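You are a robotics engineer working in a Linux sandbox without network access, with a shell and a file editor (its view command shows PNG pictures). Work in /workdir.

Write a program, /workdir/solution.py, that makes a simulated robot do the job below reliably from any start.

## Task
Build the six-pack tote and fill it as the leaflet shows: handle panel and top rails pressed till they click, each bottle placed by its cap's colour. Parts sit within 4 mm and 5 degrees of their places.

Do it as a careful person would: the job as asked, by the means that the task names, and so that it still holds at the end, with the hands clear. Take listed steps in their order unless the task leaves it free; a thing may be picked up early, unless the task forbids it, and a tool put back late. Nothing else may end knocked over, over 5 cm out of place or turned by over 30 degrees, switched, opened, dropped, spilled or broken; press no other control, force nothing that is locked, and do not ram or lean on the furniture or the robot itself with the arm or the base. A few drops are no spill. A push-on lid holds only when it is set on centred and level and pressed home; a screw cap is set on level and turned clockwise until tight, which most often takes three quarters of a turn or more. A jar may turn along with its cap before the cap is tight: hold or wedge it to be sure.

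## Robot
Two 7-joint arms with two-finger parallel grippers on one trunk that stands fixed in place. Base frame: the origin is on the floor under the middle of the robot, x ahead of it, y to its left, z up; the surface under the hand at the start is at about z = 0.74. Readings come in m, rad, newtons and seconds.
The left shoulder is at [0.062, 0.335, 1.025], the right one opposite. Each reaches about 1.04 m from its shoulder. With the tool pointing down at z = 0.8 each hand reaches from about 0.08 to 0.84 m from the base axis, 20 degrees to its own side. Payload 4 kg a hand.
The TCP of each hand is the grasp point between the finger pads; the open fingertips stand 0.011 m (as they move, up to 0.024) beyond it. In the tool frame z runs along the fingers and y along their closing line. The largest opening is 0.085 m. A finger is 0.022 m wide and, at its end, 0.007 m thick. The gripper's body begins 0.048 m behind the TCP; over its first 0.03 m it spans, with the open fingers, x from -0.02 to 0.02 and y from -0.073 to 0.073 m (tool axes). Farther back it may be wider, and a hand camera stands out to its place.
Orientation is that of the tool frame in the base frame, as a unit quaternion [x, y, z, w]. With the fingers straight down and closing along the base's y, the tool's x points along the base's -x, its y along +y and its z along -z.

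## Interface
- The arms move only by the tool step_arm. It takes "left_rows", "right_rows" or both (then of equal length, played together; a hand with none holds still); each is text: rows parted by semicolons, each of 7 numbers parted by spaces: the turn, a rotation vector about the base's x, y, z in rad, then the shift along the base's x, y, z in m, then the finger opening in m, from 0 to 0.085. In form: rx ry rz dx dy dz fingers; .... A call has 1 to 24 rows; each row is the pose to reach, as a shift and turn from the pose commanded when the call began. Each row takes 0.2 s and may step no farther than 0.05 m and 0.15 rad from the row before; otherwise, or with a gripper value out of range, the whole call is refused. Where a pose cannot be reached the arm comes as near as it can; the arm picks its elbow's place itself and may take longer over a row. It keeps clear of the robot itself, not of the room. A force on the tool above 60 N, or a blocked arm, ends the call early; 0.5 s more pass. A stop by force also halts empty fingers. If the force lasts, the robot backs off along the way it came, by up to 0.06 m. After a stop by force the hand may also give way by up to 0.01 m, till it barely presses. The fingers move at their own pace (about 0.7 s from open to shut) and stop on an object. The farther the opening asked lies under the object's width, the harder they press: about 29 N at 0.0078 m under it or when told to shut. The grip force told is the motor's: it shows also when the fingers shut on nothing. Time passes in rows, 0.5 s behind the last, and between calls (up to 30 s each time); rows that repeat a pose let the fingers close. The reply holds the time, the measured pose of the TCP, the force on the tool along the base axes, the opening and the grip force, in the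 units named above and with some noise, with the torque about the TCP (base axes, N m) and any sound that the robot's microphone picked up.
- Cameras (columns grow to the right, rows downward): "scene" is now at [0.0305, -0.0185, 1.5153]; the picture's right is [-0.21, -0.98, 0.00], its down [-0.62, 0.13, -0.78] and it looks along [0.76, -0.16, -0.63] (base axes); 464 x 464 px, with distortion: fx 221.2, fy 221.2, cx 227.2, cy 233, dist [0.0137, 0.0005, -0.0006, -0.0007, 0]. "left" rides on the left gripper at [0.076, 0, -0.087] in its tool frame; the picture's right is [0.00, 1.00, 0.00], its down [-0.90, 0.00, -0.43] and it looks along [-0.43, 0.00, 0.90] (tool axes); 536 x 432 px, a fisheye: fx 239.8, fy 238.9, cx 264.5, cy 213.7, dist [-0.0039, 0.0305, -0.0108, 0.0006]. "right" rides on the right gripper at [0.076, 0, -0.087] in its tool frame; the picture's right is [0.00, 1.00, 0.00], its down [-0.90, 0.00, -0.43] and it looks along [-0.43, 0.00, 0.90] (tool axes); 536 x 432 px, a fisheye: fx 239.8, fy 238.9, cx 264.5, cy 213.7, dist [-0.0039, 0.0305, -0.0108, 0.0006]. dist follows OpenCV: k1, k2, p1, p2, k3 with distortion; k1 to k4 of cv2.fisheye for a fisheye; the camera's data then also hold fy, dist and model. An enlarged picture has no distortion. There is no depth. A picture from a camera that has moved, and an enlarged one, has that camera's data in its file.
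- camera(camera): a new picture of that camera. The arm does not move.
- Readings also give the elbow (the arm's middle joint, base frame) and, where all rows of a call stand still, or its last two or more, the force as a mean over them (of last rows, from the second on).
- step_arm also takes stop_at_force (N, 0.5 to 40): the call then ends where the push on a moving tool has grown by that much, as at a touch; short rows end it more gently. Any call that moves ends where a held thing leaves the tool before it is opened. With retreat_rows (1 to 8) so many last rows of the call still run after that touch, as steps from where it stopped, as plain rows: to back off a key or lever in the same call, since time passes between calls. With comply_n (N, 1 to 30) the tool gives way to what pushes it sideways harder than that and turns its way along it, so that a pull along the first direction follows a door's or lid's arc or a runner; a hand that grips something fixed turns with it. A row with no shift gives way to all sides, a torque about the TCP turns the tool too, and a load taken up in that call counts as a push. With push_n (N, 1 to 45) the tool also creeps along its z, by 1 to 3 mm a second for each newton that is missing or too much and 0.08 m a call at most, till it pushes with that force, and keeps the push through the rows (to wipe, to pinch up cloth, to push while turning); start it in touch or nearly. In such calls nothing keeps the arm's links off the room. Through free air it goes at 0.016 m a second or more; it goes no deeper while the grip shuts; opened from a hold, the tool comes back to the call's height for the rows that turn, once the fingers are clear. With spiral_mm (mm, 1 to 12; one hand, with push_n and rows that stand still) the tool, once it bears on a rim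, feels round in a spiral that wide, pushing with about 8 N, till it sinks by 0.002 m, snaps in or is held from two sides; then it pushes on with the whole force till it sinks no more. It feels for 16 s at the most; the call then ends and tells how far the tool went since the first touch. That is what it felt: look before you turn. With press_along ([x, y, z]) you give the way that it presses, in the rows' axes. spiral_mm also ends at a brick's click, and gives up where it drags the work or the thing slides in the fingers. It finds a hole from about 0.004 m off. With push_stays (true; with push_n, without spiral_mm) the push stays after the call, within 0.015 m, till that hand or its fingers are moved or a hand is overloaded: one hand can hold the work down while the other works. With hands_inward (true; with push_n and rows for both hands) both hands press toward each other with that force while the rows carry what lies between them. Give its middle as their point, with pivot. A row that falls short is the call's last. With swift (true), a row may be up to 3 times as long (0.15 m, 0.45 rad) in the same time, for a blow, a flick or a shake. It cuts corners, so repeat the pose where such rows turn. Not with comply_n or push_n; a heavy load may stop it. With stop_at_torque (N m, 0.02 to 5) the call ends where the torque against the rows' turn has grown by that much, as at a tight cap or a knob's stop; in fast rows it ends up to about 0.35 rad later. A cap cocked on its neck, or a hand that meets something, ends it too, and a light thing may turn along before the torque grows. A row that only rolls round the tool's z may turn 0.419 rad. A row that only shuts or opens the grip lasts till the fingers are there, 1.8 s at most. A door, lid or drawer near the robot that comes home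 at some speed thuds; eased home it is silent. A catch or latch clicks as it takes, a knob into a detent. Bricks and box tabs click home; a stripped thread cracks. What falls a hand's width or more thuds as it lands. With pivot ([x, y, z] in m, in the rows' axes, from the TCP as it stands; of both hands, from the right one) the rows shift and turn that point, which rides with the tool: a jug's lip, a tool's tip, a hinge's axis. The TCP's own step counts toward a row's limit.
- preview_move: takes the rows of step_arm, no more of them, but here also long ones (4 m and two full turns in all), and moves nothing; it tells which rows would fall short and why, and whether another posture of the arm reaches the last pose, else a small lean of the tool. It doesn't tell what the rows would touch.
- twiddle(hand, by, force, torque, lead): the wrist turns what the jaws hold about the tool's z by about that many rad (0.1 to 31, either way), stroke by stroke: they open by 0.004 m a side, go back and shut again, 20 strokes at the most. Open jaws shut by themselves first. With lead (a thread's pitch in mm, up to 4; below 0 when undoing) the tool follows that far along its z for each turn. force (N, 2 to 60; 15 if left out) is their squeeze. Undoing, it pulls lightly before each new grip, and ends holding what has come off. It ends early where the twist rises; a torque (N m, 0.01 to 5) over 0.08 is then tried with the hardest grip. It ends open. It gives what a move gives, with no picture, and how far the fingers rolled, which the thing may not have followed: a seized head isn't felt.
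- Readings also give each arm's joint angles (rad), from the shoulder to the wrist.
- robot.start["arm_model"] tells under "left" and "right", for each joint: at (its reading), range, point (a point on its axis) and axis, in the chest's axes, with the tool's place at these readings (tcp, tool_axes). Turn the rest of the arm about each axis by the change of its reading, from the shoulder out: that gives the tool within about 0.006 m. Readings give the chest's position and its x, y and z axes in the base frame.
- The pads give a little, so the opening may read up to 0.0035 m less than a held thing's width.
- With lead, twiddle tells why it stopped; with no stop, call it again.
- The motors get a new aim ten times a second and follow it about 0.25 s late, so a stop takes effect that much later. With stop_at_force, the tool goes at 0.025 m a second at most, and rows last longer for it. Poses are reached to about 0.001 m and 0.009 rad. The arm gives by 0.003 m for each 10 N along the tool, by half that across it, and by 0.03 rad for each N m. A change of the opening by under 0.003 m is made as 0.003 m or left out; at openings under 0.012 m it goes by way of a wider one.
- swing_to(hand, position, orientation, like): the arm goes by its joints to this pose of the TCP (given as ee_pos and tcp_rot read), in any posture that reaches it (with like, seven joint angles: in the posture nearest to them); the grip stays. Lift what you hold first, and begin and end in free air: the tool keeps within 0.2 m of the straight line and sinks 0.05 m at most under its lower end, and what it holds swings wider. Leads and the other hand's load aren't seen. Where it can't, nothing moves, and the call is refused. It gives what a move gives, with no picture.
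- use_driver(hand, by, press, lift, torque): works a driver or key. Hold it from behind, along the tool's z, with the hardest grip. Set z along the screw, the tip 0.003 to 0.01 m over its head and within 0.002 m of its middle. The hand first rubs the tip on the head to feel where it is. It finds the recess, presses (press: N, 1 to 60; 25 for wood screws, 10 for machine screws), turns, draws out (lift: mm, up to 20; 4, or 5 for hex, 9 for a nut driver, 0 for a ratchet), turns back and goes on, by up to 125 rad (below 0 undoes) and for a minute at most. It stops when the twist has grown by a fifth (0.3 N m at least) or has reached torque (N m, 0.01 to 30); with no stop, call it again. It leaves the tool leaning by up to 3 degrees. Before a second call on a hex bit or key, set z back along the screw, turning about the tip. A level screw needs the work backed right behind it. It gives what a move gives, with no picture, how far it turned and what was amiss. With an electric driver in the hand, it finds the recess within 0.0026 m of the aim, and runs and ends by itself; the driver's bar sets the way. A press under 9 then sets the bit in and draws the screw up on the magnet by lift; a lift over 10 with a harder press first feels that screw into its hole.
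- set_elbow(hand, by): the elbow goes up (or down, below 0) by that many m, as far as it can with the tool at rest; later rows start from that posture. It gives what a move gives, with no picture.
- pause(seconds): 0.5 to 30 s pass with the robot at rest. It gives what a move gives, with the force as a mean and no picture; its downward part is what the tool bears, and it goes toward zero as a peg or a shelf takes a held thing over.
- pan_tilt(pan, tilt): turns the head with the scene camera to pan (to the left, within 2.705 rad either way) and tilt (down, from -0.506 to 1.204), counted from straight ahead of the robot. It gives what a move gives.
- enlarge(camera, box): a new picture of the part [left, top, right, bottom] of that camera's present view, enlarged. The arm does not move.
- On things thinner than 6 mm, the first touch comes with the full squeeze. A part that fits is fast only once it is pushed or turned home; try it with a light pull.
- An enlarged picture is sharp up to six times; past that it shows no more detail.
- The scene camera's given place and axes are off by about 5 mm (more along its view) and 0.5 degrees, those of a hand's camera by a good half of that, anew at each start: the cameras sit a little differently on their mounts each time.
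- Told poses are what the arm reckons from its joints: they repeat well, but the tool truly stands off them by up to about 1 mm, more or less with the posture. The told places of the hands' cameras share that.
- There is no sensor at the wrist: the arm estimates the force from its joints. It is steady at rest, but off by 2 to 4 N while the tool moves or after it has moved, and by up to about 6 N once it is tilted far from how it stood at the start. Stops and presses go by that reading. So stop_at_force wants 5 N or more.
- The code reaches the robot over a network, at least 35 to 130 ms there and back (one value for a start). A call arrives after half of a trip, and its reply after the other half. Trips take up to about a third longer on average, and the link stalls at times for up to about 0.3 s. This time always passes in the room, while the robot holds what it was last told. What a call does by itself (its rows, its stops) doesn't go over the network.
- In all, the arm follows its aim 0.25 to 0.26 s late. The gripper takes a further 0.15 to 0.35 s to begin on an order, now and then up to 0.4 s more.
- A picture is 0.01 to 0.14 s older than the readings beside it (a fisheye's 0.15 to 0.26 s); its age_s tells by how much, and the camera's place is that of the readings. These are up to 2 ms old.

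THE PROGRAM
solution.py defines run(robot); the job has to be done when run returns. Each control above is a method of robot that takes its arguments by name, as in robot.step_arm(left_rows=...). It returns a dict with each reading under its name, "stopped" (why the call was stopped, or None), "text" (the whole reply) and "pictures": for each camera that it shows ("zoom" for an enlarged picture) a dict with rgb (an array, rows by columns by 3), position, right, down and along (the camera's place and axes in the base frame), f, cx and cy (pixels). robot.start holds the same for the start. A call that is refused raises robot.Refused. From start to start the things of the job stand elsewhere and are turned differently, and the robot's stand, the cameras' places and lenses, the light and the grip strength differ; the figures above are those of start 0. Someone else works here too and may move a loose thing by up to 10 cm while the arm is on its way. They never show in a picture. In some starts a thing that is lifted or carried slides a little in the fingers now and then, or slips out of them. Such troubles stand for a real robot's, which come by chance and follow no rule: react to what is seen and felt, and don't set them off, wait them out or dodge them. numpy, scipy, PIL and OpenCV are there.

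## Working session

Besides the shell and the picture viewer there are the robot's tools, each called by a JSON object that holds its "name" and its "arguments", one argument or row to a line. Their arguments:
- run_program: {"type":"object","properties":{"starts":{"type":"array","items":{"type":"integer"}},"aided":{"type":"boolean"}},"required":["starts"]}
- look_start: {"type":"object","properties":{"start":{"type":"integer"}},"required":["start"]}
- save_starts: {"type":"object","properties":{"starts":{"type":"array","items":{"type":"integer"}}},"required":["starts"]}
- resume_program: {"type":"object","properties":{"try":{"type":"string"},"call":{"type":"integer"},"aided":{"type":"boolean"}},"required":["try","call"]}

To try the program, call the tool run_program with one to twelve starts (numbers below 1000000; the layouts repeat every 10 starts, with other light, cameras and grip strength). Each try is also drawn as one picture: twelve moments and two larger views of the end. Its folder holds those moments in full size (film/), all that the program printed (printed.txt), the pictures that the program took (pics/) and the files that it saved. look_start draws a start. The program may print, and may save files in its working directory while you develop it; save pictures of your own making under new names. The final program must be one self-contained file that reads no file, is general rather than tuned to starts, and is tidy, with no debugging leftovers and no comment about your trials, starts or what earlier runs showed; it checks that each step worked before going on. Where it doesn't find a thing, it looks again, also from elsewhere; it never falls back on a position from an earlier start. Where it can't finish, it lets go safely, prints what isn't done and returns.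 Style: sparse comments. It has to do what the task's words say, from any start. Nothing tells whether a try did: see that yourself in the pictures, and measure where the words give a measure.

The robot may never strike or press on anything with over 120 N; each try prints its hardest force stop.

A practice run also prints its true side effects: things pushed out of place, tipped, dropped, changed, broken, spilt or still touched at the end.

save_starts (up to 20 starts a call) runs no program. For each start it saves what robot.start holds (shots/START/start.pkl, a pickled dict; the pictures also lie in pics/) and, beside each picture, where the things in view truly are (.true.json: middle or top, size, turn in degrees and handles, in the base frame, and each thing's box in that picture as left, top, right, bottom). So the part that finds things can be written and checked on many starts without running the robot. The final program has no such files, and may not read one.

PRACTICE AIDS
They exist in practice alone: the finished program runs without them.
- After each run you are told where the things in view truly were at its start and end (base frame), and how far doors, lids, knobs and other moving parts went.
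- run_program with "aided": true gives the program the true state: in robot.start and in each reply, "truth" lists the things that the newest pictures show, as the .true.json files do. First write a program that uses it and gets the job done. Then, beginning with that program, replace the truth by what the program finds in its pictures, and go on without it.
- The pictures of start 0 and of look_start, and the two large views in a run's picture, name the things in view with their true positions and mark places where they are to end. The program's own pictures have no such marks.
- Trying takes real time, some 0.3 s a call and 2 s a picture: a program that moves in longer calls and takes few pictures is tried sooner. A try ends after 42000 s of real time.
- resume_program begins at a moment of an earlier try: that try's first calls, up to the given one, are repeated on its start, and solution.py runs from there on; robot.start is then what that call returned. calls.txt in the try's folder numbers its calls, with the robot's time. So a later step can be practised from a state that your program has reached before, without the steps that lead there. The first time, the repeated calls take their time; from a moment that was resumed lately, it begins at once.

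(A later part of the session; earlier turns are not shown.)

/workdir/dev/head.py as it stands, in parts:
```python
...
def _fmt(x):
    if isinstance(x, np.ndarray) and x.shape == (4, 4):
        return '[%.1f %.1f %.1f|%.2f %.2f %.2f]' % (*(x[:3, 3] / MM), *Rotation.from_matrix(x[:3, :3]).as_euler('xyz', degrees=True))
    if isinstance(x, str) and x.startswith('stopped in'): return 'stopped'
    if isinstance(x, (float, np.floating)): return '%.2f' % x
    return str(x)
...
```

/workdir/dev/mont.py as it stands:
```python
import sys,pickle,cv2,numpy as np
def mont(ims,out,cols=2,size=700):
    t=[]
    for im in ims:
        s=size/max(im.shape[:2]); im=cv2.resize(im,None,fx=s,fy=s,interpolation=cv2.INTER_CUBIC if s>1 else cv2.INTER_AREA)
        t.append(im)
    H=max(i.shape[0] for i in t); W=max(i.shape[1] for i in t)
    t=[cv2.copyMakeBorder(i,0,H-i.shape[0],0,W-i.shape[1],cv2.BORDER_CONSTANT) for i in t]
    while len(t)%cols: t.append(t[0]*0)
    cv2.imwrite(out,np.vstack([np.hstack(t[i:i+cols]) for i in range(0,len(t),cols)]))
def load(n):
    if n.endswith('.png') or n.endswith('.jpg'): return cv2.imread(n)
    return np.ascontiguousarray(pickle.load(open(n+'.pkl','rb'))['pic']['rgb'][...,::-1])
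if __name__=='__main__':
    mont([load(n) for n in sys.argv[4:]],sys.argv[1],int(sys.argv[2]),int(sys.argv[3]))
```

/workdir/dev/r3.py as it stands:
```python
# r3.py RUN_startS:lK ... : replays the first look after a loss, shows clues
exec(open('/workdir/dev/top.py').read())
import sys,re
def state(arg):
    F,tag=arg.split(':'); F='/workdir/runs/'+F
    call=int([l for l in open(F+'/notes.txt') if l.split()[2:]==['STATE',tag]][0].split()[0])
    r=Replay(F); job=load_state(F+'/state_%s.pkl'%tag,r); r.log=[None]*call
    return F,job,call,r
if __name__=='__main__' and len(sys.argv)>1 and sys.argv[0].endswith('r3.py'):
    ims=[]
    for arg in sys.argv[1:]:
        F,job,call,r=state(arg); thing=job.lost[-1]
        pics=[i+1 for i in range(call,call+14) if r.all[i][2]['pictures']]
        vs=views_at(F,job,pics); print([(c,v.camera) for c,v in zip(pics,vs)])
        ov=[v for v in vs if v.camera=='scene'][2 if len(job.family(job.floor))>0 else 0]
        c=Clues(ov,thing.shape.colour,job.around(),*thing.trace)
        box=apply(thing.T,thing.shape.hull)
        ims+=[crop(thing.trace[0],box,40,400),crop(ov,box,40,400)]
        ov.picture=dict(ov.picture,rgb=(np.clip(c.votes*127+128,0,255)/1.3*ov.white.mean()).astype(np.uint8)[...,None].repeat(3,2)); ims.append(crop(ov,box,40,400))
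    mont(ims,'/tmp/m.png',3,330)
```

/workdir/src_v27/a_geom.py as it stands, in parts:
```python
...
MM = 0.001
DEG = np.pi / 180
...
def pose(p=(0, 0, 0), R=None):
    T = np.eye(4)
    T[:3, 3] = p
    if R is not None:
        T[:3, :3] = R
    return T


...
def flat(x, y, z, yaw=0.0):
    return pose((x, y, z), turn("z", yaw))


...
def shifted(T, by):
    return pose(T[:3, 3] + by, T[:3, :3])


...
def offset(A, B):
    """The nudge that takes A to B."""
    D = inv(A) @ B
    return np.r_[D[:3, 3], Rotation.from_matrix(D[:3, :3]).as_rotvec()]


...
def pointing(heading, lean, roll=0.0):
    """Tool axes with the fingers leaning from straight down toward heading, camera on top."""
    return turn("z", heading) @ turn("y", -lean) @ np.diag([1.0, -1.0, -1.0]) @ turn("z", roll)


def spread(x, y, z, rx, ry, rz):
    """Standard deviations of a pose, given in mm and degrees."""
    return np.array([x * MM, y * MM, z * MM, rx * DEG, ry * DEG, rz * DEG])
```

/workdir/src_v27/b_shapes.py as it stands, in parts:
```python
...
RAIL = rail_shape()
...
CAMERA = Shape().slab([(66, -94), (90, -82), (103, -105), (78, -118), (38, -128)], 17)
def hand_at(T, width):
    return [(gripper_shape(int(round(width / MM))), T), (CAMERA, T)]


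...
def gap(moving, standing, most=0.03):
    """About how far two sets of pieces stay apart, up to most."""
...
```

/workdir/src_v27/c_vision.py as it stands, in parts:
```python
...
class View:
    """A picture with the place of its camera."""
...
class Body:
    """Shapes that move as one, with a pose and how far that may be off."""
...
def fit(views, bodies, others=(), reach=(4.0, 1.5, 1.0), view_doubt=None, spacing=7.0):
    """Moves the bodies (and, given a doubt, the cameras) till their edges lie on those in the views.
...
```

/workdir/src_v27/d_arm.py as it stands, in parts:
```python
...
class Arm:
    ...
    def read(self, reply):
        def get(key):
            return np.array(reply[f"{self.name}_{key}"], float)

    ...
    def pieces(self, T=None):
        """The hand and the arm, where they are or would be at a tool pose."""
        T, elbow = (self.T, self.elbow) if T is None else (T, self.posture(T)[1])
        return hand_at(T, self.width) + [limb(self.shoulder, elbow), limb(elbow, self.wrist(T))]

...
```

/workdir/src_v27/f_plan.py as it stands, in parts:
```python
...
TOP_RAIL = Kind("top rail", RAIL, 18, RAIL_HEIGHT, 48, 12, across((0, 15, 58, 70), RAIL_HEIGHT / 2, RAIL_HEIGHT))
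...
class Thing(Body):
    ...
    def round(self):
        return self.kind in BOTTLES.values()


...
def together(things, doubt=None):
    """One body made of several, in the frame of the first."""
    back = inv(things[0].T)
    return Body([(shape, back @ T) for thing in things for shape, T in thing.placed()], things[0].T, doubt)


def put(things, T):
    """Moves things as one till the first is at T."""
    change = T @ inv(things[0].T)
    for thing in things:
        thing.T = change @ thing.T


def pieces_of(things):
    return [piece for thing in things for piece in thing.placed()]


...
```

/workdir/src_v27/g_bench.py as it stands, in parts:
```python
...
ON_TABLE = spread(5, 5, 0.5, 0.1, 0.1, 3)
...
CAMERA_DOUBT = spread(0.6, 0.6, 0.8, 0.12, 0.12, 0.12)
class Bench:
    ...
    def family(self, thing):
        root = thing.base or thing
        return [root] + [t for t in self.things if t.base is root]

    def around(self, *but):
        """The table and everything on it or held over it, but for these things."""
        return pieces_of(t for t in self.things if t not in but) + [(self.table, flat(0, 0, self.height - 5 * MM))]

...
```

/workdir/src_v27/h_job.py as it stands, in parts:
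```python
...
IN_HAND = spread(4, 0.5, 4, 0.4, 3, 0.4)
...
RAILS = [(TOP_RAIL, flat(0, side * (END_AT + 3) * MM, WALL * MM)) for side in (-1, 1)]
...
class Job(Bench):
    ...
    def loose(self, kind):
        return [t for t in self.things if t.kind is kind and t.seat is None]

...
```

```bash
cd /workdir; cat > dev/r5.py <<'E'
exec(open('/workdir/dev/r3.py').read().split("if __name__")[0])
import json,glob
def pngviews(folder,job,nums):
    pics=[]
    for n in nums:
        f=glob.glob('%s/pics/%03d_*.png'%(folder,n))[0]; p=json.load(open(f[:-3]+'json')); p['rgb']=cv2.imread(f)[...,::-1].copy()
        pics.append((f,p))
    return pics
E
cat > /tmp/a.py <<'E'
exec(open('/workdir/dev/r5.py').read())
F,job,call,r=state('029_start104:12')
G='/workdir/runs/028_start104'
tote=job.family(job.floor); rail=job.loose(TOP_RAIL)[0]
print([t.name for t in tote])
R,L=job.arms['right'],job.arms['left']
for nums in ((877,878,879),(884,885,886),(890,891,892),(894,895,896),(901,902,903),(909,910,911),(913,914,915),(920,921,922),(929,930,931)):
    pics=pngviews(G,job,nums); vs=[View(p,c,job.eyes.mount[c],job.eyes.white[c]) for (f,p),c in zip(pics,('scene','left','right'))]
    for v in vs[1:]:
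        a=job.arms[v.camera]
        if 'model' in v.picture: a.T=v.told@inv(job.eyes.riding[v.camera])
        else: a.T=shifted(a.T,v.told[:3,3]-(a.T@job.eyes.riding[v.camera])[:3,3])
    R.width=.017;L.width=.024
    for v in vs: v.blockers=[p for n,a in job.arms.items() for p in a.pieces(a.T) if n!=v.camera or p[0] is not CAMERA]
    w=together(tote,ON_TABLE); fit(vs,[w],job.around(rail,*tote),(20,6,2,1.2)); put(tote,w.T)
    seat=job.floor.T@RAILS[1][1]; res=[]
    for dx in (-.015,0,.015):
        T=seat@pose((dx,0,0)); T[2,3]=R.T[2,3]-0.008 if nums[0]==877 else T[2,3]
        if nums[0]>877: T=R.T@hold@pose((dx,0,0))
        b=Body(RAIL,T,spread(4,4,4,1,3,1)); fit(vs,[b],job.around(rail),(12,4,1.2)); res.append(b)
    b=max(res,key=lambda b:b.support*b.seen); hold=inv(R.T)@b.T
    print(nums[0],'tote',_fmt(w.T),round(w.support,2),'rail-seat',offset(seat,b.T)/spread(1,1,1,1,1,1),[(round(x.support,2),x.seen,round(offset(seat,x.T)[0]/MM,1)) for x in res],'grasp',_fmt(inv(hold)),'gap',gap(hand_at(R.T,.017),pieces_of(tote))/MM)
E
python3 /tmp/a.py
```

```text
['floor', 'divider', 'divider', 'end panel', 'end panel', 'handle panel', 'plain slat', 'plain slat', 'name slat', 'name slat', 'plain slat', 'plain slat', 'top rail']
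877 tote [597.3 -177.1 756.4|-0.04 -0.15 -4.82] 0.72 rail-seat [ 2.58 -0.26 43.36  0.46  0.4   0.22] [(np.float32(0.42), 182, np.float64(-15.2)), (np.float32(0.59), 166, np.float64(2.6)), (np.float32(0.6), 160, np.float64(12.5))] grasp [29.2 -0.2 14.4|179.41 -7.63 -0.09] gap 5.004973015938285
884 tote [596.8 -176.9 756.5|-0.00 -0.19 -4.84] 0.57 rail-seat [ 0.66  0.67 26.97  0.37  0.54  0.09] [(np.float32(0.34), 241, np.float64(-12.8)), (np.float32(0.45), 223, np.float64(0.7)), (np.float32(0.43), 218, np.float64(13.0))] grasp [29.0 -1.2 14.7|179.45 -7.73 0.05] gap 1.212443137103874
890 tote [597.3 -177.0 756.5|-0.03 -0.21 -4.79] 0.73 rail-seat [ 8.85 -0.36 10.93  0.56  0.21 -0.18] [(np.float32(0.41), 177, np.float64(-16.3)), (np.float32(0.54), 161, np.float64(0.6)), (np.float32(0.93), 157, np.float64(8.9))] grasp [19.2 0.4 26.1|179.78 -7.42 0.19] gap -0.9598446435192427
894 tote [597.5 -177.2 756.3|-0.07 -0.21 -4.84] 0.71 rail-seat [ 8.9  -0.23 23.24  0.16  0.43 -0.82] [(np.float32(0.57), 177, np.float64(-6.1)), (np.float32(0.89), 164, np.float64(8.9)), (np.float32(0.68), 165, np.float64(19.3))] grasp [19.3 0.2 26.5|-179.80 -7.67 0.30] gap 0.15628324912260114
901 tote [594.8 -177.0 758.0|0.01 -1.16 -4.82] 0.56 rail-seat [ 3.8  -0.72 11.    0.07  1.19 -0.33] [(np.float32(0.6), 236, np.float64(-11.7)), (np.float32(0.91), 217, np.float64(3.8)), (np.float32(0.68), 228, np.float64(14.9))] grasp [19.4 0.2 27.2|-179.79 -7.47 -0.21] gap -4.0723905197223225
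909 tote [591.0 -173.1 757.0|-0.06 -0.53 -2.14] 0.7 rail-seat [13.42 -3.88  9.93  0.77  0.83 -3.51] [(np.float32(0.6), 172, np.float64(-1.7)), (np.float32(0.93), 159, np.float64(13.4)), (np.float32(0.72), 162, np.float64(23.8))] grasp [19.1 0.1 26.5|-179.60 -8.00 0.39] gap 0.26261087262764365
913 tote [590.6 -173.4 756.5|-0.09 -0.27 -2.18] 0.71 rail-seat [13.15 -4.02 23.53  0.06  0.56 -3.45] [(np.float32(0.6), 177, np.float64(-1.8)), (np.float32(0.91), 162, np.float64(13.2)), (np.float32(0.7), 165, np.float64(23.6))] grasp [19.1 0.0 26.3|-179.34 -7.96 0.34] gap 1.4687982688452832
920 tote [587.8 -173.2 758.3|0.05 -1.32 -1.97] 0.58 rail-seat [ 4.38 -1.2  10.77 -0.02  1.71 -0.78] [(np.float32(0.62), 236, np.float64(-11.7)), (np.float32(0.85), 228, np.float64(4.4)), (np.float32(0.62), 236, np.float64(18.5))] grasp [19.4 3.7 27.0|-179.37 -8.07 -2.54] gap -5.56887527349377
929 tote [582.9 -169.6 756.7|-0.06 -0.55 0.94] 0.7 rail-seat [14.02 -4.2  10.2   0.09  0.86 -3.57] [(np.float32(0.62), 195, np.float64(-1.9)), (np.float32(0.93), 158, np.float64(14.0)), (np.float32(0.72), 177, np.float64(24.2))] grasp [18.9 0.1 26.0|-179.23 -8.67 0.31] gap -0.22703495301508447
```

```bash
cd /workdir; cat > /tmp/a.py <<'E'
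exec(open('/workdir/dev/r5.py').read())
F,job,call,r=state('029_start104:12')
G='/workdir/runs/028_start104'
tote=job.family(job.floor); rail=job.loose(TOP_RAIL)[0]
R,L=job.arms['right'],job.arms['left']
put(tote,flat(.5973,-.177,.7564,-4.8))
pics=pngviews(G,job,(866,865)); vs=[View(p,c,job.eyes.mount[c],job.eyes.white[c]) for (f,p),c in zip(pics,('scene','right'))]
R.T=vs[1].told@inv(job.eyes.riding['right']); R.width=.03
print(_fmt(R.T))
for v in vs: v.blockers=[p for n,a in job.arms.items() for p in a.pieces(a.T) if n!=v.camera or p[0] is not CAMERA]
yaw=math.atan2(R.T[0,1],-R.T[1,1])/DEG
for along in range(-48,49,12):
    T=flat(*R.T[:2,3],job.height,yaw)@pose((along*MM,0,0))
    b=Body(RAIL,T,ON_TABLE); fit(vs,[b],job.around(rail),(6,2,1.2),CAMERA_DOUBT); print(along,round(b.support,2),b.seen,_fmt(b.T),_fmt(inv(b.T)@R.T))
    vs=[View(p,c,job.eyes.mount[c],job.eyes.white[c],v.blockers) for (f,p),c,v in zip(pics,('scene','right'),vs)]
tote0=job.floor.T
for nums in ((877,878,879),(884,885,886)):
    pics=pngviews(G,job,nums); vs=[View(p,c,job.eyes.mount[c],job.eyes.white[c]) for (f,p),c in zip(pics,('scene','left','right'))]
    for v in vs[1:]:
        a=job.arms[v.camera]
        if 'model' in v.picture: a.T=v.told@inv(job.eyes.riding[v.camera])
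        else: a.T=shifted(a.T,v.told[:3,3]-(a.T@job.eyes.riding[v.camera])[:3,3])
    R.width=.017;L.width=.024
    for v in vs: v.blockers=[p for n,a in job.arms.items() for p in a.pieces(a.T) if n!=v.camera or p[0] is not CAMERA]
    for along in (8,16,20,24,28,32,40):
        g=pose((along*MM,0,.0265),pointing(0,7))
        b=Body(RAIL,R.T@inv(g),IN_HAND); fit(vs,[b],job.around(rail),(12 if nums[0]==877 else 2,2,1.2)); print(nums[0],along,round(b.support,2),b.seen,_fmt(inv(b.T)@R.T))
E
python3 /tmp/a.py; cd runs/028_start104/pics;  python3 /workdir/dev/mont.py /tmp/m.png 2 600 865_right.png 866_zoom.png 879_right.png 878_left.png
```

```text
[754.7 -168.5 811.8|179.86 -7.32 63.52]
-48 0.62 58 [733.1 -211.6 740.5|-0.00 -0.00 63.76] [48.2 -0.3 71.3|179.86 -7.32 -0.24]
-36 0.64 68 [736.7 -204.3 740.5|-0.00 -0.00 63.78] [40.0 -0.3 71.3|179.86 -7.32 -0.25]
-24 1.0 81 [746.1 -185.2 740.5|-0.00 0.00 63.74] [18.7 -0.3 71.2|179.86 -7.32 -0.21]
-12 1.0 81 [746.3 -184.9 740.6|-0.00 -0.00 63.74] [18.5 -0.3 71.2|179.86 -7.32 -0.21]
0 0.61 104 [755.5 -166.3 740.5|-0.00 -0.00 63.76] [-2.3 -0.3 71.3|179.86 -7.32 -0.23]
12 0.51 118 [761.3 -154.4 740.5|-0.00 -0.00 63.76] [-15.6 -0.3 71.3|179.86 -7.32 -0.23]
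24 0.43 124 [765.2 -146.6 740.5|-0.00 -0.00 63.78] [-24.3 -0.3 71.3|179.86 -7.32 -0.25]
36 0.41 135 [771.2 -134.3 740.5|-0.00 0.00 63.74] [-38.0 -0.3 71.3|179.86 -7.32 -0.21]
48 0.37 142 [775.7 -125.3 740.5|-0.00 -0.00 63.69] [-48.0 -0.3 71.3|179.86 -7.32 -0.17]
877 8 0.69 166 [8.8 0.2 26.4|-179.95 -7.27 0.16]
877 16 0.92 165 [19.2 0.2 26.4|-179.93 -7.44 0.17]
877 20 0.92 165 [19.2 0.2 26.4|-179.93 -7.47 0.17]
877 24 0.93 165 [19.2 0.2 26.4|-179.93 -7.49 0.17]
877 28 0.93 166 [19.2 0.2 26.4|-179.93 -7.50 0.17]
877 32 0.68 177 [28.2 0.2 26.5|-179.94 -7.34 0.14]
877 40 0.55 181 [40.2 0.2 26.5|-179.93 -7.29 0.17]
884 8 0.65 233 [9.1 -0.7 27.0|-179.88 -7.90 0.32]
884 16 0.85 229 [20.5 -0.6 27.0|-179.91 -8.01 0.40]
884 20 0.86 230 [20.5 -0.6 27.0|-179.90 -8.00 0.38]
884 24 0.86 230 [20.5 -0.6 27.0|-179.90 -8.01 0.39]
884 28 0.67 239 [28.1 -0.6 27.0|-179.89 -7.93 0.33]
884 32 0.68 234 [28.2 -0.6 27.0|-179.91 -7.96 0.35]
884 40 0.53 240 [39.8 -0.6 27.0|-179.88 -7.85 0.29]
```

View /tmp/m.png

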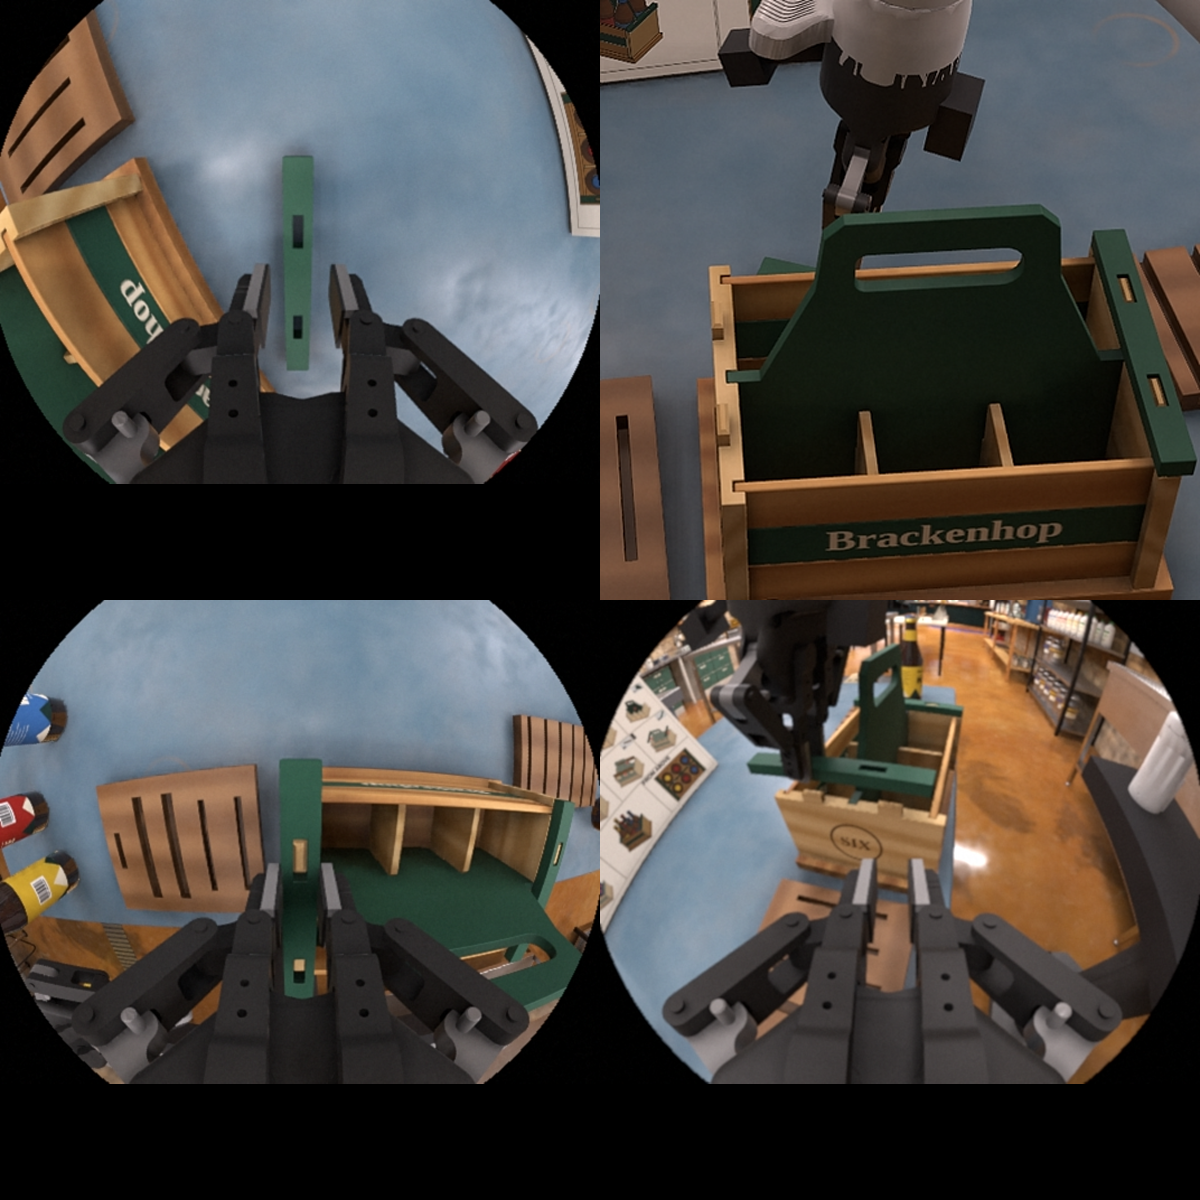

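```bash
cd /workdir; cat > /tmp/p.py <<'E'
import sys,pickle,numpy as np
from scipy.spatial.transform import Rotation as R
np.set_printoptions(precision=3,suppress=True,linewidth=200)
L=pickle.load(open('/workdir/runs/%s/log.pkl'%sys.argv[1],'rb'))['log']; h=sys.argv[2]
for i in range(int(sys.argv[3]),int(sys.argv[4])):
    n,kw,r=L[i-1]
    if h+'_ee_pos' in r and n!='camera' and n!='enlarge': print(i,n,r['t'],np.array(r[h+'_ee_pos']),R.from_quat(r[h+'_tcp_rot']).as_euler('xyz',degrees=True).round(0),r[h+'_gripper_width'],len(kw.get(h+'_rows','').split(';')))
E
python3 /tmp/p.py 029_start106 right 569 595; cd runs/028_start106/pics; ls | grep png | awk -F_ '$1>575 && $1<660' | tr '\n' ' '
```

```text
570 step_arm 876.9 [ 0.471 -0.77   1.119] [180. -18. -42.] 0.018 2
571 step_arm 881.1 [ 0.725 -0.414  0.948] [180.   0.   0.] 0.018 13
572 step_arm 882.6 [ 0.725 -0.413  0.828] [180.   0.   0.] 0.018 4
575 step_arm 884.7 [ 0.725 -0.413  0.822] [179.   0.  -0.] 0.018 2
576 step_arm 887.3 [ 0.725 -0.414  0.782] [179.   0.  -0.] 0.018 9
577 step_arm 888.7 [ 0.725 -0.414  0.782] [179.   0.  -0.] 0.006 2
578 step_arm 890.2 [ 0.724 -0.414  0.813] [179.   0.  -0.] 0.006 5
579 step_arm 892.3 [ 0.705 -0.414  0.849] [179.   0.  -0.] 0.006 3
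580 step_arm 894.3 [ 0.647 -0.322  0.848] [179.   1.  31.] 0.006 7
581 step_arm 896.3 [ 0.647 -0.323  1.016] [179.   0.  31.] 0.006 7
582 step_arm 898.9 [ 0.561 -0.187  1.016] [179.   1.  77.] 0.006 10
583 step_arm 900.1 [ 0.561 -0.186  0.963] [180.   1.  77.] 0.006 3
584 step_arm 901.6 [ 0.537 -0.148  0.964] [180.   1.  90.] 0.006 4
585 step_arm 902.6 [ 0.537 -0.149  0.94 ] [180.   1.  90.] 0.006 2
586 step_arm 907.1 [ 0.537 -0.149  0.94 ] [180.   1.  90.] 0.006 1
587 step_arm 910.2 [ 0.537 -0.149  0.94 ] [180.   1.  90.] 0.006 1
588 set_elbow 912.2 [ 0.537 -0.149  0.94 ] [180.   1.  90.] 0.006 1
592 step_arm 915.1 [ 0.537 -0.148  0.929] [180.   3.  90.] 0.006 8
593 step_arm 916.7 [ 0.537 -0.148  0.928] [-179.    3.   90.] 0.006 5
585_zoom.png 586_left.png 587_right.png 592_zoom.png 593_zoom.png 594_right.png 599_zoom.png 600_left.png 601_right.png 605_zoom.png 606_left.png 607_right.png 610_zoom.png 611_left.png 612_right.png 620_zoom.png 624_right.png 625_zoom.png 639_zoom.png 640_zoom.png 641_zoom.png 642_zoom.png 643_zoom.png 648_left.png 653_right.png 655_zoom.png 
```

```bash
cd /workdir; grep -h "DROP" runs/02[0-9]_start*/notes.txt runs/01[5-9]_start*/notes.txt | awk '{$1="";$2="";print}' | cut -c1-110 | sort | head -120; ls runs | cut -c1-3 | uniq -c | tail -16
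```

```text
  DROP blue-capped bottle [573.2 -636.9 768.6|0.13 0.17 0.18] 28.70
  DROP blue-capped bottle [901.5 303.6 770.4|0.26 -0.10 0.14] 27.60
  DROP blue-capped bottle [907.4 333.1 767.9|0.03 0.18 0.35] 28.10
  DROP divider [609.0 -156.4 906.1|0.26 0.10 -5.53] 0.00
  DROP divider [611.2 -134.5 788.9|0.35 -0.02 0.84] 0.00
  DROP divider [653.0 -84.6 894.1|-0.11 0.21 7.08] 0.00
  DROP end panel [612.1 -27.7 908.0|0.12 0.08 5.17] 0.00
  DROP end panel [720.0 87.2 790.8|-0.03 -0.16 -3.14] 3.10
  DROP handle panel [648.8 27.3 901.1|0.37 19.54 -31.98] 0.00
  DROP name slat [757.7 -448.3 784.3|-0.14 0.03 -20.47] 0.00
  DROP name slat [757.8 -479.6 773.9|1.79 0.07 -175.84] 0.00
  DROP name slat [758.5 -480.7 775.8|0.44 -0.06 -175.43] 0.00
  DROP plain slat [654.3 -357.0 773.6|-0.36 0.12 -5.58] 0.00
  DROP plain slat [665.4 -353.8 811.6|0.66 -0.11 -153.37] 0.00
  DROP top rail [537.4 141.2 770.8|-0.00 -0.01 84.43] 0.00
  DROP top rail [570.1 -327.2 766.8|-0.01 -0.01 75.16] 0.00
  DROP top rail [586.3 -194.3 770.8|-0.01 -0.01 74.01] 0.00
  DROP top rail [815.6 -223.4 764.9|0.12 0.03 -27.77] 0.00
  DROP top rail [827.0 -176.3 853.4|0.01 0.11 -7.74] 0.00
  DROP yellow-capped bottle [686.6 -606.8 782.2|0.08 -0.28 0.04] 27.60
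      2 014
      1 015
      2 016
      2 017
      1 018
     10 019
     10 020
      1 021
      8 022
      8 023
     12 024
     12 025
      4 026
      5 027
     10 028
      2 029
```

```bash
cd /workdir; python3 - <<'E'
import glob,collections,numpy as np
S=collections.defaultdict(list);A=collections.defaultdict(list);B=collections.defaultdict(list)
for f in glob.glob('runs/02[4-9]_start*/notes.txt'):
    kind=None
    for l in open(f):
        w=l.split()
        if len(w)<4: continue
        if w[2]=='approach':
            i=next(i for i in range(3,9) if w[i][0].isdigit()); kind=w[i-1]; A[kind].append(float(w[i])); B[kind].append(float(w[i+1]))
            kind=' '.join(w[3:i]) if kind!='bottle' else kind
        if w[2]=='sight': S[kind].append(float(w[5]))
for n,D in (('sight',S),('found',A),('alone',B)):
    for k,v in D.items(): print(n,k,len(v),np.percentile(v,[0,1,5,25,50]).round(2))
E
grep -n "class Relief" -A32 src/c_x_fallen.py; grep -n "^def gap" -B2 -A22 src/b_shapes.py
```

```text
sight end panel 260 [0.6  0.74 0.86 0.9  0.93]
sight divider 254 [0.49 0.63 0.86 0.92 0.94]
sight handle panel 184 [0.48 0.7  0.78 0.82 0.84]
sight plain slat 533 [0.52 0.81 0.87 0.93 0.96]
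sight name slat 269 [0.61 0.75 0.79 0.86 0.91]
sight top rail 311 [0.6  0.71 0.89 0.93 0.95]
sight bottle 569 [0.2  0.3  0.75 0.82 0.86]
found rail 182 [0.   0.   0.76 0.97 0.99]
found floor 100 [0.5  0.98 0.99 1.   1.  ]
found panel 78 [0.89 0.9  0.9  0.92 0.93]
found divider 53 [0.86 0.89 0.91 0.94 0.95]
found slat 156 [0.84 0.88 0.91 0.93 0.94]
found bottle 138 [0.79 0.81 0.82 0.86 0.89]
alone rail 182 [0.   0.   0.76 0.97 0.99]
alone floor 100 [0.5  0.98 0.99 1.   1.  ]
alone panel 78 [0.88 0.89 0.9  0.94 0.96]
alone divider 53 [0.86 0.9  0.94 0.95 0.96]
alone slat 156 [0.86 0.88 0.94 0.98 0.99]
alone bottle 138 [0.79 0.81 0.82 0.86 0.89]
7:class Relief:
8-    """A map of the height of whatever stands on the table."""
9-    CORNER, CELL, SIZE = np.array([0.3, -1.0]), 0.003, (340, 600)
10-
11-    def __init__(self, pieces, level):
12-        cells = np.dstack(np.meshgrid(*map(np.arange, self.SIZE))).reshape(-1, 2)
13-        sky = np.array([0.7, 0, 1000])
14-        share = cast(sky, np.c_[self.CORNER + self.CELL * cells, np.full(len(cells), level)], pieces)[0]
15-        self.level = level
16-        self.heights = (sky[2] + np.minimum(share, 1) * (level - sky[2])).reshape(self.SIZE[::-1]).astype(np.float32)
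17-
18-    def rise(self, points):
19-        """How far each set of points has to go up to rest on the relief."""
20-        return (sample(self.heights, (points[..., :2] - self.CORNER) / self.CELL, self.level) - points[..., 2]).max(1)
21-
22-
23-class Clues:
24-    """How much each pixel of an enlarged view speaks for or against a part of some colour."""
25-
26-    def __init__(self, view, colour, known, earlier=None, vacated=()):
27-        self.view, self.eye = view, view.T[:3, 3]
28-        rays = view.rays(np.dstack(np.meshgrid(*map(np.arange, view.size)))[::2, ::2])
29-        pieces = known + view.blockers
30-        depth, which = (a.reshape(rays.shape[:2]) for a in cast(self.eye, self.eye + rays.reshape(-1, 3), pieces))
31-        same = np.array([shape.colour not in ("table", "green" if colour == "wood" else "wood") for shape, _ in pieces] + [True])
32-
33-        def grown(mask, by):
34-            return cv2.resize(cv2.dilate(mask.astype(np.uint8), np.ones((by, by))), view.size.tolist()) > 0
35-
36-        like = 2 * view.likeness(view.image, colour) - 1
37-        self.votes = np.where(grown(same[which], 3), np.minimum(like, 0), like)
38-        if earlier:
39-            low, high = (shrink(earlier.image, np.ones((2, 2))) for shrink in (cv2.erode, cv2.dilate))
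274-
275-
276:def gap(moving, standing, most=0.03):
277-    """About how far two sets of pieces stay apart, up to most."""
278-    least, (lows, highs) = most, boxes(standing)
279-    for a, low, high in zip(moving, *boxes(moving)):
280-        for i in np.flatnonzero(((low < highs + least) & (lows < high + least)).all(1)):
281-            for (wired, A), (solid, B) in ((a, standing[i]), (standing[i], a)):
282-                points = apply(inv(B) @ A, wired.wires)
283-                points = points[((points > solid.box[0] - max(least, 0)) & (points < solid.box[-1] + max(least, 0))).all(1)]
284-                for planes in solid.solids if len(points) else ():
285-                    least = min(least, (points @ planes[:, :3].T + planes[:, 3]).max(1).min())
286-    return least
287-
288-
289-def leeway(points, way, pieces):
290-    """How far those points that are clear of a piece can go along a way before one is well inside it."""
291-    free = np.inf
292-    for shape, T in pieces:
293-        for planes in shape.solids:
294-            heights = apply(inv(T), points) @ planes[:, :3].T + planes[:, 3]
295-            rate = planes[:, :3] @ (way @ T[:3, :3]) + 1e-12
296-            reach = (-2.4 * MM - heights[heights.max(1) > MM]) / rate
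297-            enter, leave = reach[:, rate < 0].max(1), reach[:, rate > 0].min(1)
298-            free = min(free, enter[(enter > 0) & (enter < leave)].min(initial=np.inf))
```

```bash
cd /workdir; python3 /tmp/p.py 029_start106 right 592 620; awk '$1>=586 && $1<=620' runs/029_start106/notes.txt | cut -c1-200; echo; python3 - <<'E'
import glob,collections,numpy as np
C=collections.defaultdict(list)
for f in glob.glob('/workdir/runs/02[3-9]_start*/notes.txt'):
    n=0;k=0;cur=None
    for l in open(f):
        w=l.split()
        if len(w)<4: continue
        if w[2]=='STATE' and w[3].isdigit():
            if cur is not None or True: C[int(w[3])].append(n)
            n=0
        if w[2]=='down': n+=1
for k in sorted(C): print(k,collections.Counter(C[k]))
E
```

```text
592 step_arm 915.1 [ 0.537 -0.148  0.929] [180.   3.  90.] 0.006 8
593 step_arm 916.7 [ 0.537 -0.148  0.928] [-179.    3.   90.] 0.006 5
597 step_arm 918.9 [ 0.536 -0.148  0.926] [180.   3.  90.] 0.006 5
598 step_arm 920.5 [ 0.537 -0.147  0.927] [180.   3.  90.] 0.006 5
599 step_arm 922.1 [ 0.537 -0.148  0.927] [-180.    3.   90.] 0.006 5
600 step_arm 925.3 [ 0.537 -0.148  0.923] [180.   3.  90.] 0.006 13
601 step_arm 928.5 [ 0.537 -0.148  0.921] [180.   3.  90.] 0.006 13
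602 step_arm 932.7 [ 0.537 -0.146  0.915] [-180.    1.   90.] 0.006 18
606 step_arm 936.4 [ 0.537 -0.148  0.869] [-179.    0.   90.] 0.006 12
607 step_arm 939.4 [ 0.537 -0.148  0.824] [-179.    0.   90.] 0.006 12
611 step_arm 941.3 [ 0.537 -0.149  0.824] [-179.    0.   90.] 0.0127 2
612 step_arm 943.1 [ 0.537 -0.148  0.869] [-179.    0.   90.] 0.0127 6
616 step_arm 947.2 [ 0.537 -0.148  0.869] [-179.    0.   90.] 0.0127 1
617 step_arm 950.2 [ 0.537 -0.148  0.869] [-179.    0.   90.] 0.0127 1
618 set_elbow 951.4 [ 0.537 -0.148  0.869] [-179.    0.   90.] 0.0127 1
619 step_arm 956.3 [ 0.47  -0.771  1.119] [-180.  -18.  -42.] 0.0127 21
 591  912 sight 0.89 1505 0.77 180 [-0.4  -0.91 -0.02 -0.03 -0.   -0.12] [ 0.87  0.52  0.02  0.15  0.08 -0.09]
 596  917 sight 0.90 1834 0.81 201 [ 0.03  0.19 -0.04 -0.02 -0.02  0.04] [ 0.09 -0.01  0.45  0.02 -0.04  0.03]
 602  933 thread [-1.38 -0.05 -5.38  0.04 -0.47 -0.04]
 605  933 sight 0.89 1424 0.90 170 [ 0.22 -0.28 -0.   -0.02 -0.    0.  ] [-0.02  0.12 -0.27  0.63 -0.02 -0.02]
 607  939 down [ 0.11  0.35 -0.56  0.04  0.09  0.04] [0.5 0.1 3.4]
 610  939 sight 0.87 1106 0.92 137 [ 0.03  0.06 -0.03 -0.02 -0.02 -0.01] [-0.    0.04  0.05  0.36  0.07 -0.05]
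 610  939 seat 0.67 -0.40
 615  943 sight 0.87 1306 0.91 215 [ 0.18 -0.03 -0.03 -0.02 -0.01  0.03] [-0.    0.34 -0.04  1.29 -0.02 -0.04]
 615  943 CHECK name slat [ 0.14  0.83 -0.58  1.63  0.07 -0.15]
 615  943 STATE 9
 620  956 PLAN plain slat right 1.15 [724.6 -447.4 784.5|179.84 -6.94 -0.03] [679.6 -149.7 858.7|179.85 -7.00 89.71]

0 Counter({0: 41})
1 Counter({1: 30, 2: 2})
2 Counter({1: 22, 2: 8, 6: 1, 5: 1})
3 Counter({1: 24, 2: 4, 4: 1, 3: 1, 5: 1})
4 Counter({1: 27, 2: 1})
5 Counter({1: 27})
6 Counter({1: 26})
7 Counter({1: 25})
8 Counter({1: 25})
9 Counter({1: 24, 5: 1})
10 Counter({1: 23, 3: 1, 2: 1})
11 Counter({1: 25})
12 Counter({1: 24, 2: 1})
13 Counter({1: 24, 3: 1})
14 Counter({1: 22, 4: 1})
15 Counter({1: 23})
16 Counter({1: 20, 7: 1})
17 Counter({1: 19, 2: 2})
18 Counter({1: 21})
19 Counter({1: 21})
```

```bash
cd /workdir; cat /tmp/ed.py; grep -n "entry" src/*.py | cut -c1-170; sed -n 60,120p dev/dry.py
```

```text
def sub(f,a,b):
    f='/workdir/src/'+f; s=open(f).read(); assert s.count(a)==1,(f,a,s.count(a)); open(f,'w').write(s.replace(a,b))
def cut(f,a,z,b):
    f='/workdir/src/'+f; s=open(f).read(); assert s.count(a)==1,(f,a,s.count(a)); i=s.index(a); j=s.index(z,i+1) if z else len(s); open(f,'w').write(s[:i]+b+s[j:])
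src/c_vision.py:193:    Each entry of reach is one round and tells how far, in mm, it searches.
src/f_plan.py:9:    def __init__(self, name, shape, thickness, top, half_edge, entry, spans=()):
src/f_plan.py:11:        self.thickness, self.top, self.half_edge, self.entry = (x * MM for x in (thickness, top, half_edge, entry))
src/h_job.py:63:        return Stage(likes(kind, T), obstacles, [kind.loose, kind.thickness], kind.entry + 0.02)
src/h_job.py:637:            spot = apply(goal, (side * half, 0, held.kind.entry))
src/h_job.py:721:                arm.move(shifted(arm.aim, (goal[2, 3] + kind.entry + 0.012 - thing.T[2, 3]) * UP), speed=0.008)
src/h_job.py:724:                self.travel(arm, shifted(goal, aside + (kind.entry + 0.02) * UP) @ inv(arm.hold), 0.03)
src/h_job.py:735:                self.arrive(arm, shifted(self.place_of(kind, seat), (kind.entry + 4 * MM) * UP))
src/h_job.py:738:                self.arrive(arm, shifted(self.place_of(kind, seat), (kind.entry + 3 * MM) * UP))
src/h_job.py:740:            feel = [goal @ pose(shake * about(2, 0.9 * i)[:, 0] + (kind.entry + (0.5 - 0.15 * i) * MM) * UP) for i in range(18)]
src/h_job.py:748:        arm.move(shifted(arm.aim, (goal[2, 3] + kind.entry + 0.02 - thing.T[2, 3]) * UP), speed=0.008)
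    self.opening=0; self.width=self.held_width=width; self.load=thing; self.hold=inv(self.T)@thing.T; return True
Arm.send,Arm.grip,Arm.seize=send,grip,seize
Arm.swing=lambda self,T,sw=0: (note('swing',self.name,sys._getframe(1).f_code.co_name),go(self,T))
Arm.raise_elbow=lambda self:None
Arm.flipped=Arm.wound=False
Eyes.look=lambda *a,**k:None
Bench.measure=lambda *a,**k:1
Bench.locate=Job.sight=Job.gauge=lambda *a,**k:True
Bench.review=lambda self:self.park_free()
_press=Job.press
def press(self,thing):
    arm,touch=self.touch(thing,0); arm.heard.append('click'); arm.move(raised(touch,.04))
Job.press=press
def fit(*a,**k): pass
def persist(self,step):
    seen=[]
    def once():
        if len(seen)>4: raise RuntimeError('gave up: '+seen[-1])
        try: return step()
        except Trouble as e: seen.append(str(e)); raise
    return _persist(self,once)
Job.persist=persist
_watch=Job.watch
def watch(self,holder,goal):
    _watch(self,holder,goal)
    if self.other(holder).resting: note('NOWATCH',holder.load.name)
Job.watch=watch
def dry(seed):
    job=layout(seed); del LOG[:]; t0=time.time(); im=top(pieces_of(job.things),job.rim); res='ok'
    try:
        for arm in job.arms.values():
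            for heading,lean,height in ((20*arm.side-20,45,.14),(-95*arm.side,25,.17),(-20*arm.side,10,.17)): job.peer(arm,job.floor.T[:3,3],heading,lean,height)
            job.park(arm)
        job.persist(job.make_room); job.build(); job.let_go()
    except Exception as e: res='FAIL %r'%e; LOG.append(_tb.format_exc())
    os.makedirs('/tmp/dry',exist_ok=True); cv2.imwrite('/tmp/dry/%d.png'%seed,np.hstack([im,top(pieces_of(job.things),job.rim)])); open('/tmp/dry/%d.txt'%seed,'w').write('\n'.join(LOG)+'\n')
    odd=[l[:60] for l in LOG if l.split()[0] in ('AGAIN','REACH','BUMP','NOWATCH') or 'withdraw' in l]
    print(seed,res,19-len(job.missing()),'%.0fs'%(time.time()-t0),'maxcost %.1f'%max([0]+[float(re.search(r'(left|right) (\S+)',l)[2]) for l in LOG if l.startswith('PLAN')]),sorted(set(odd))[:5],flush=True)
    return job
import re
if __name__=='__main__' and sys.argv[0].endswith('dry.py'):
    for seed in range(int(sys.argv[1]),int(sys.argv[2])): dry(seed)
```

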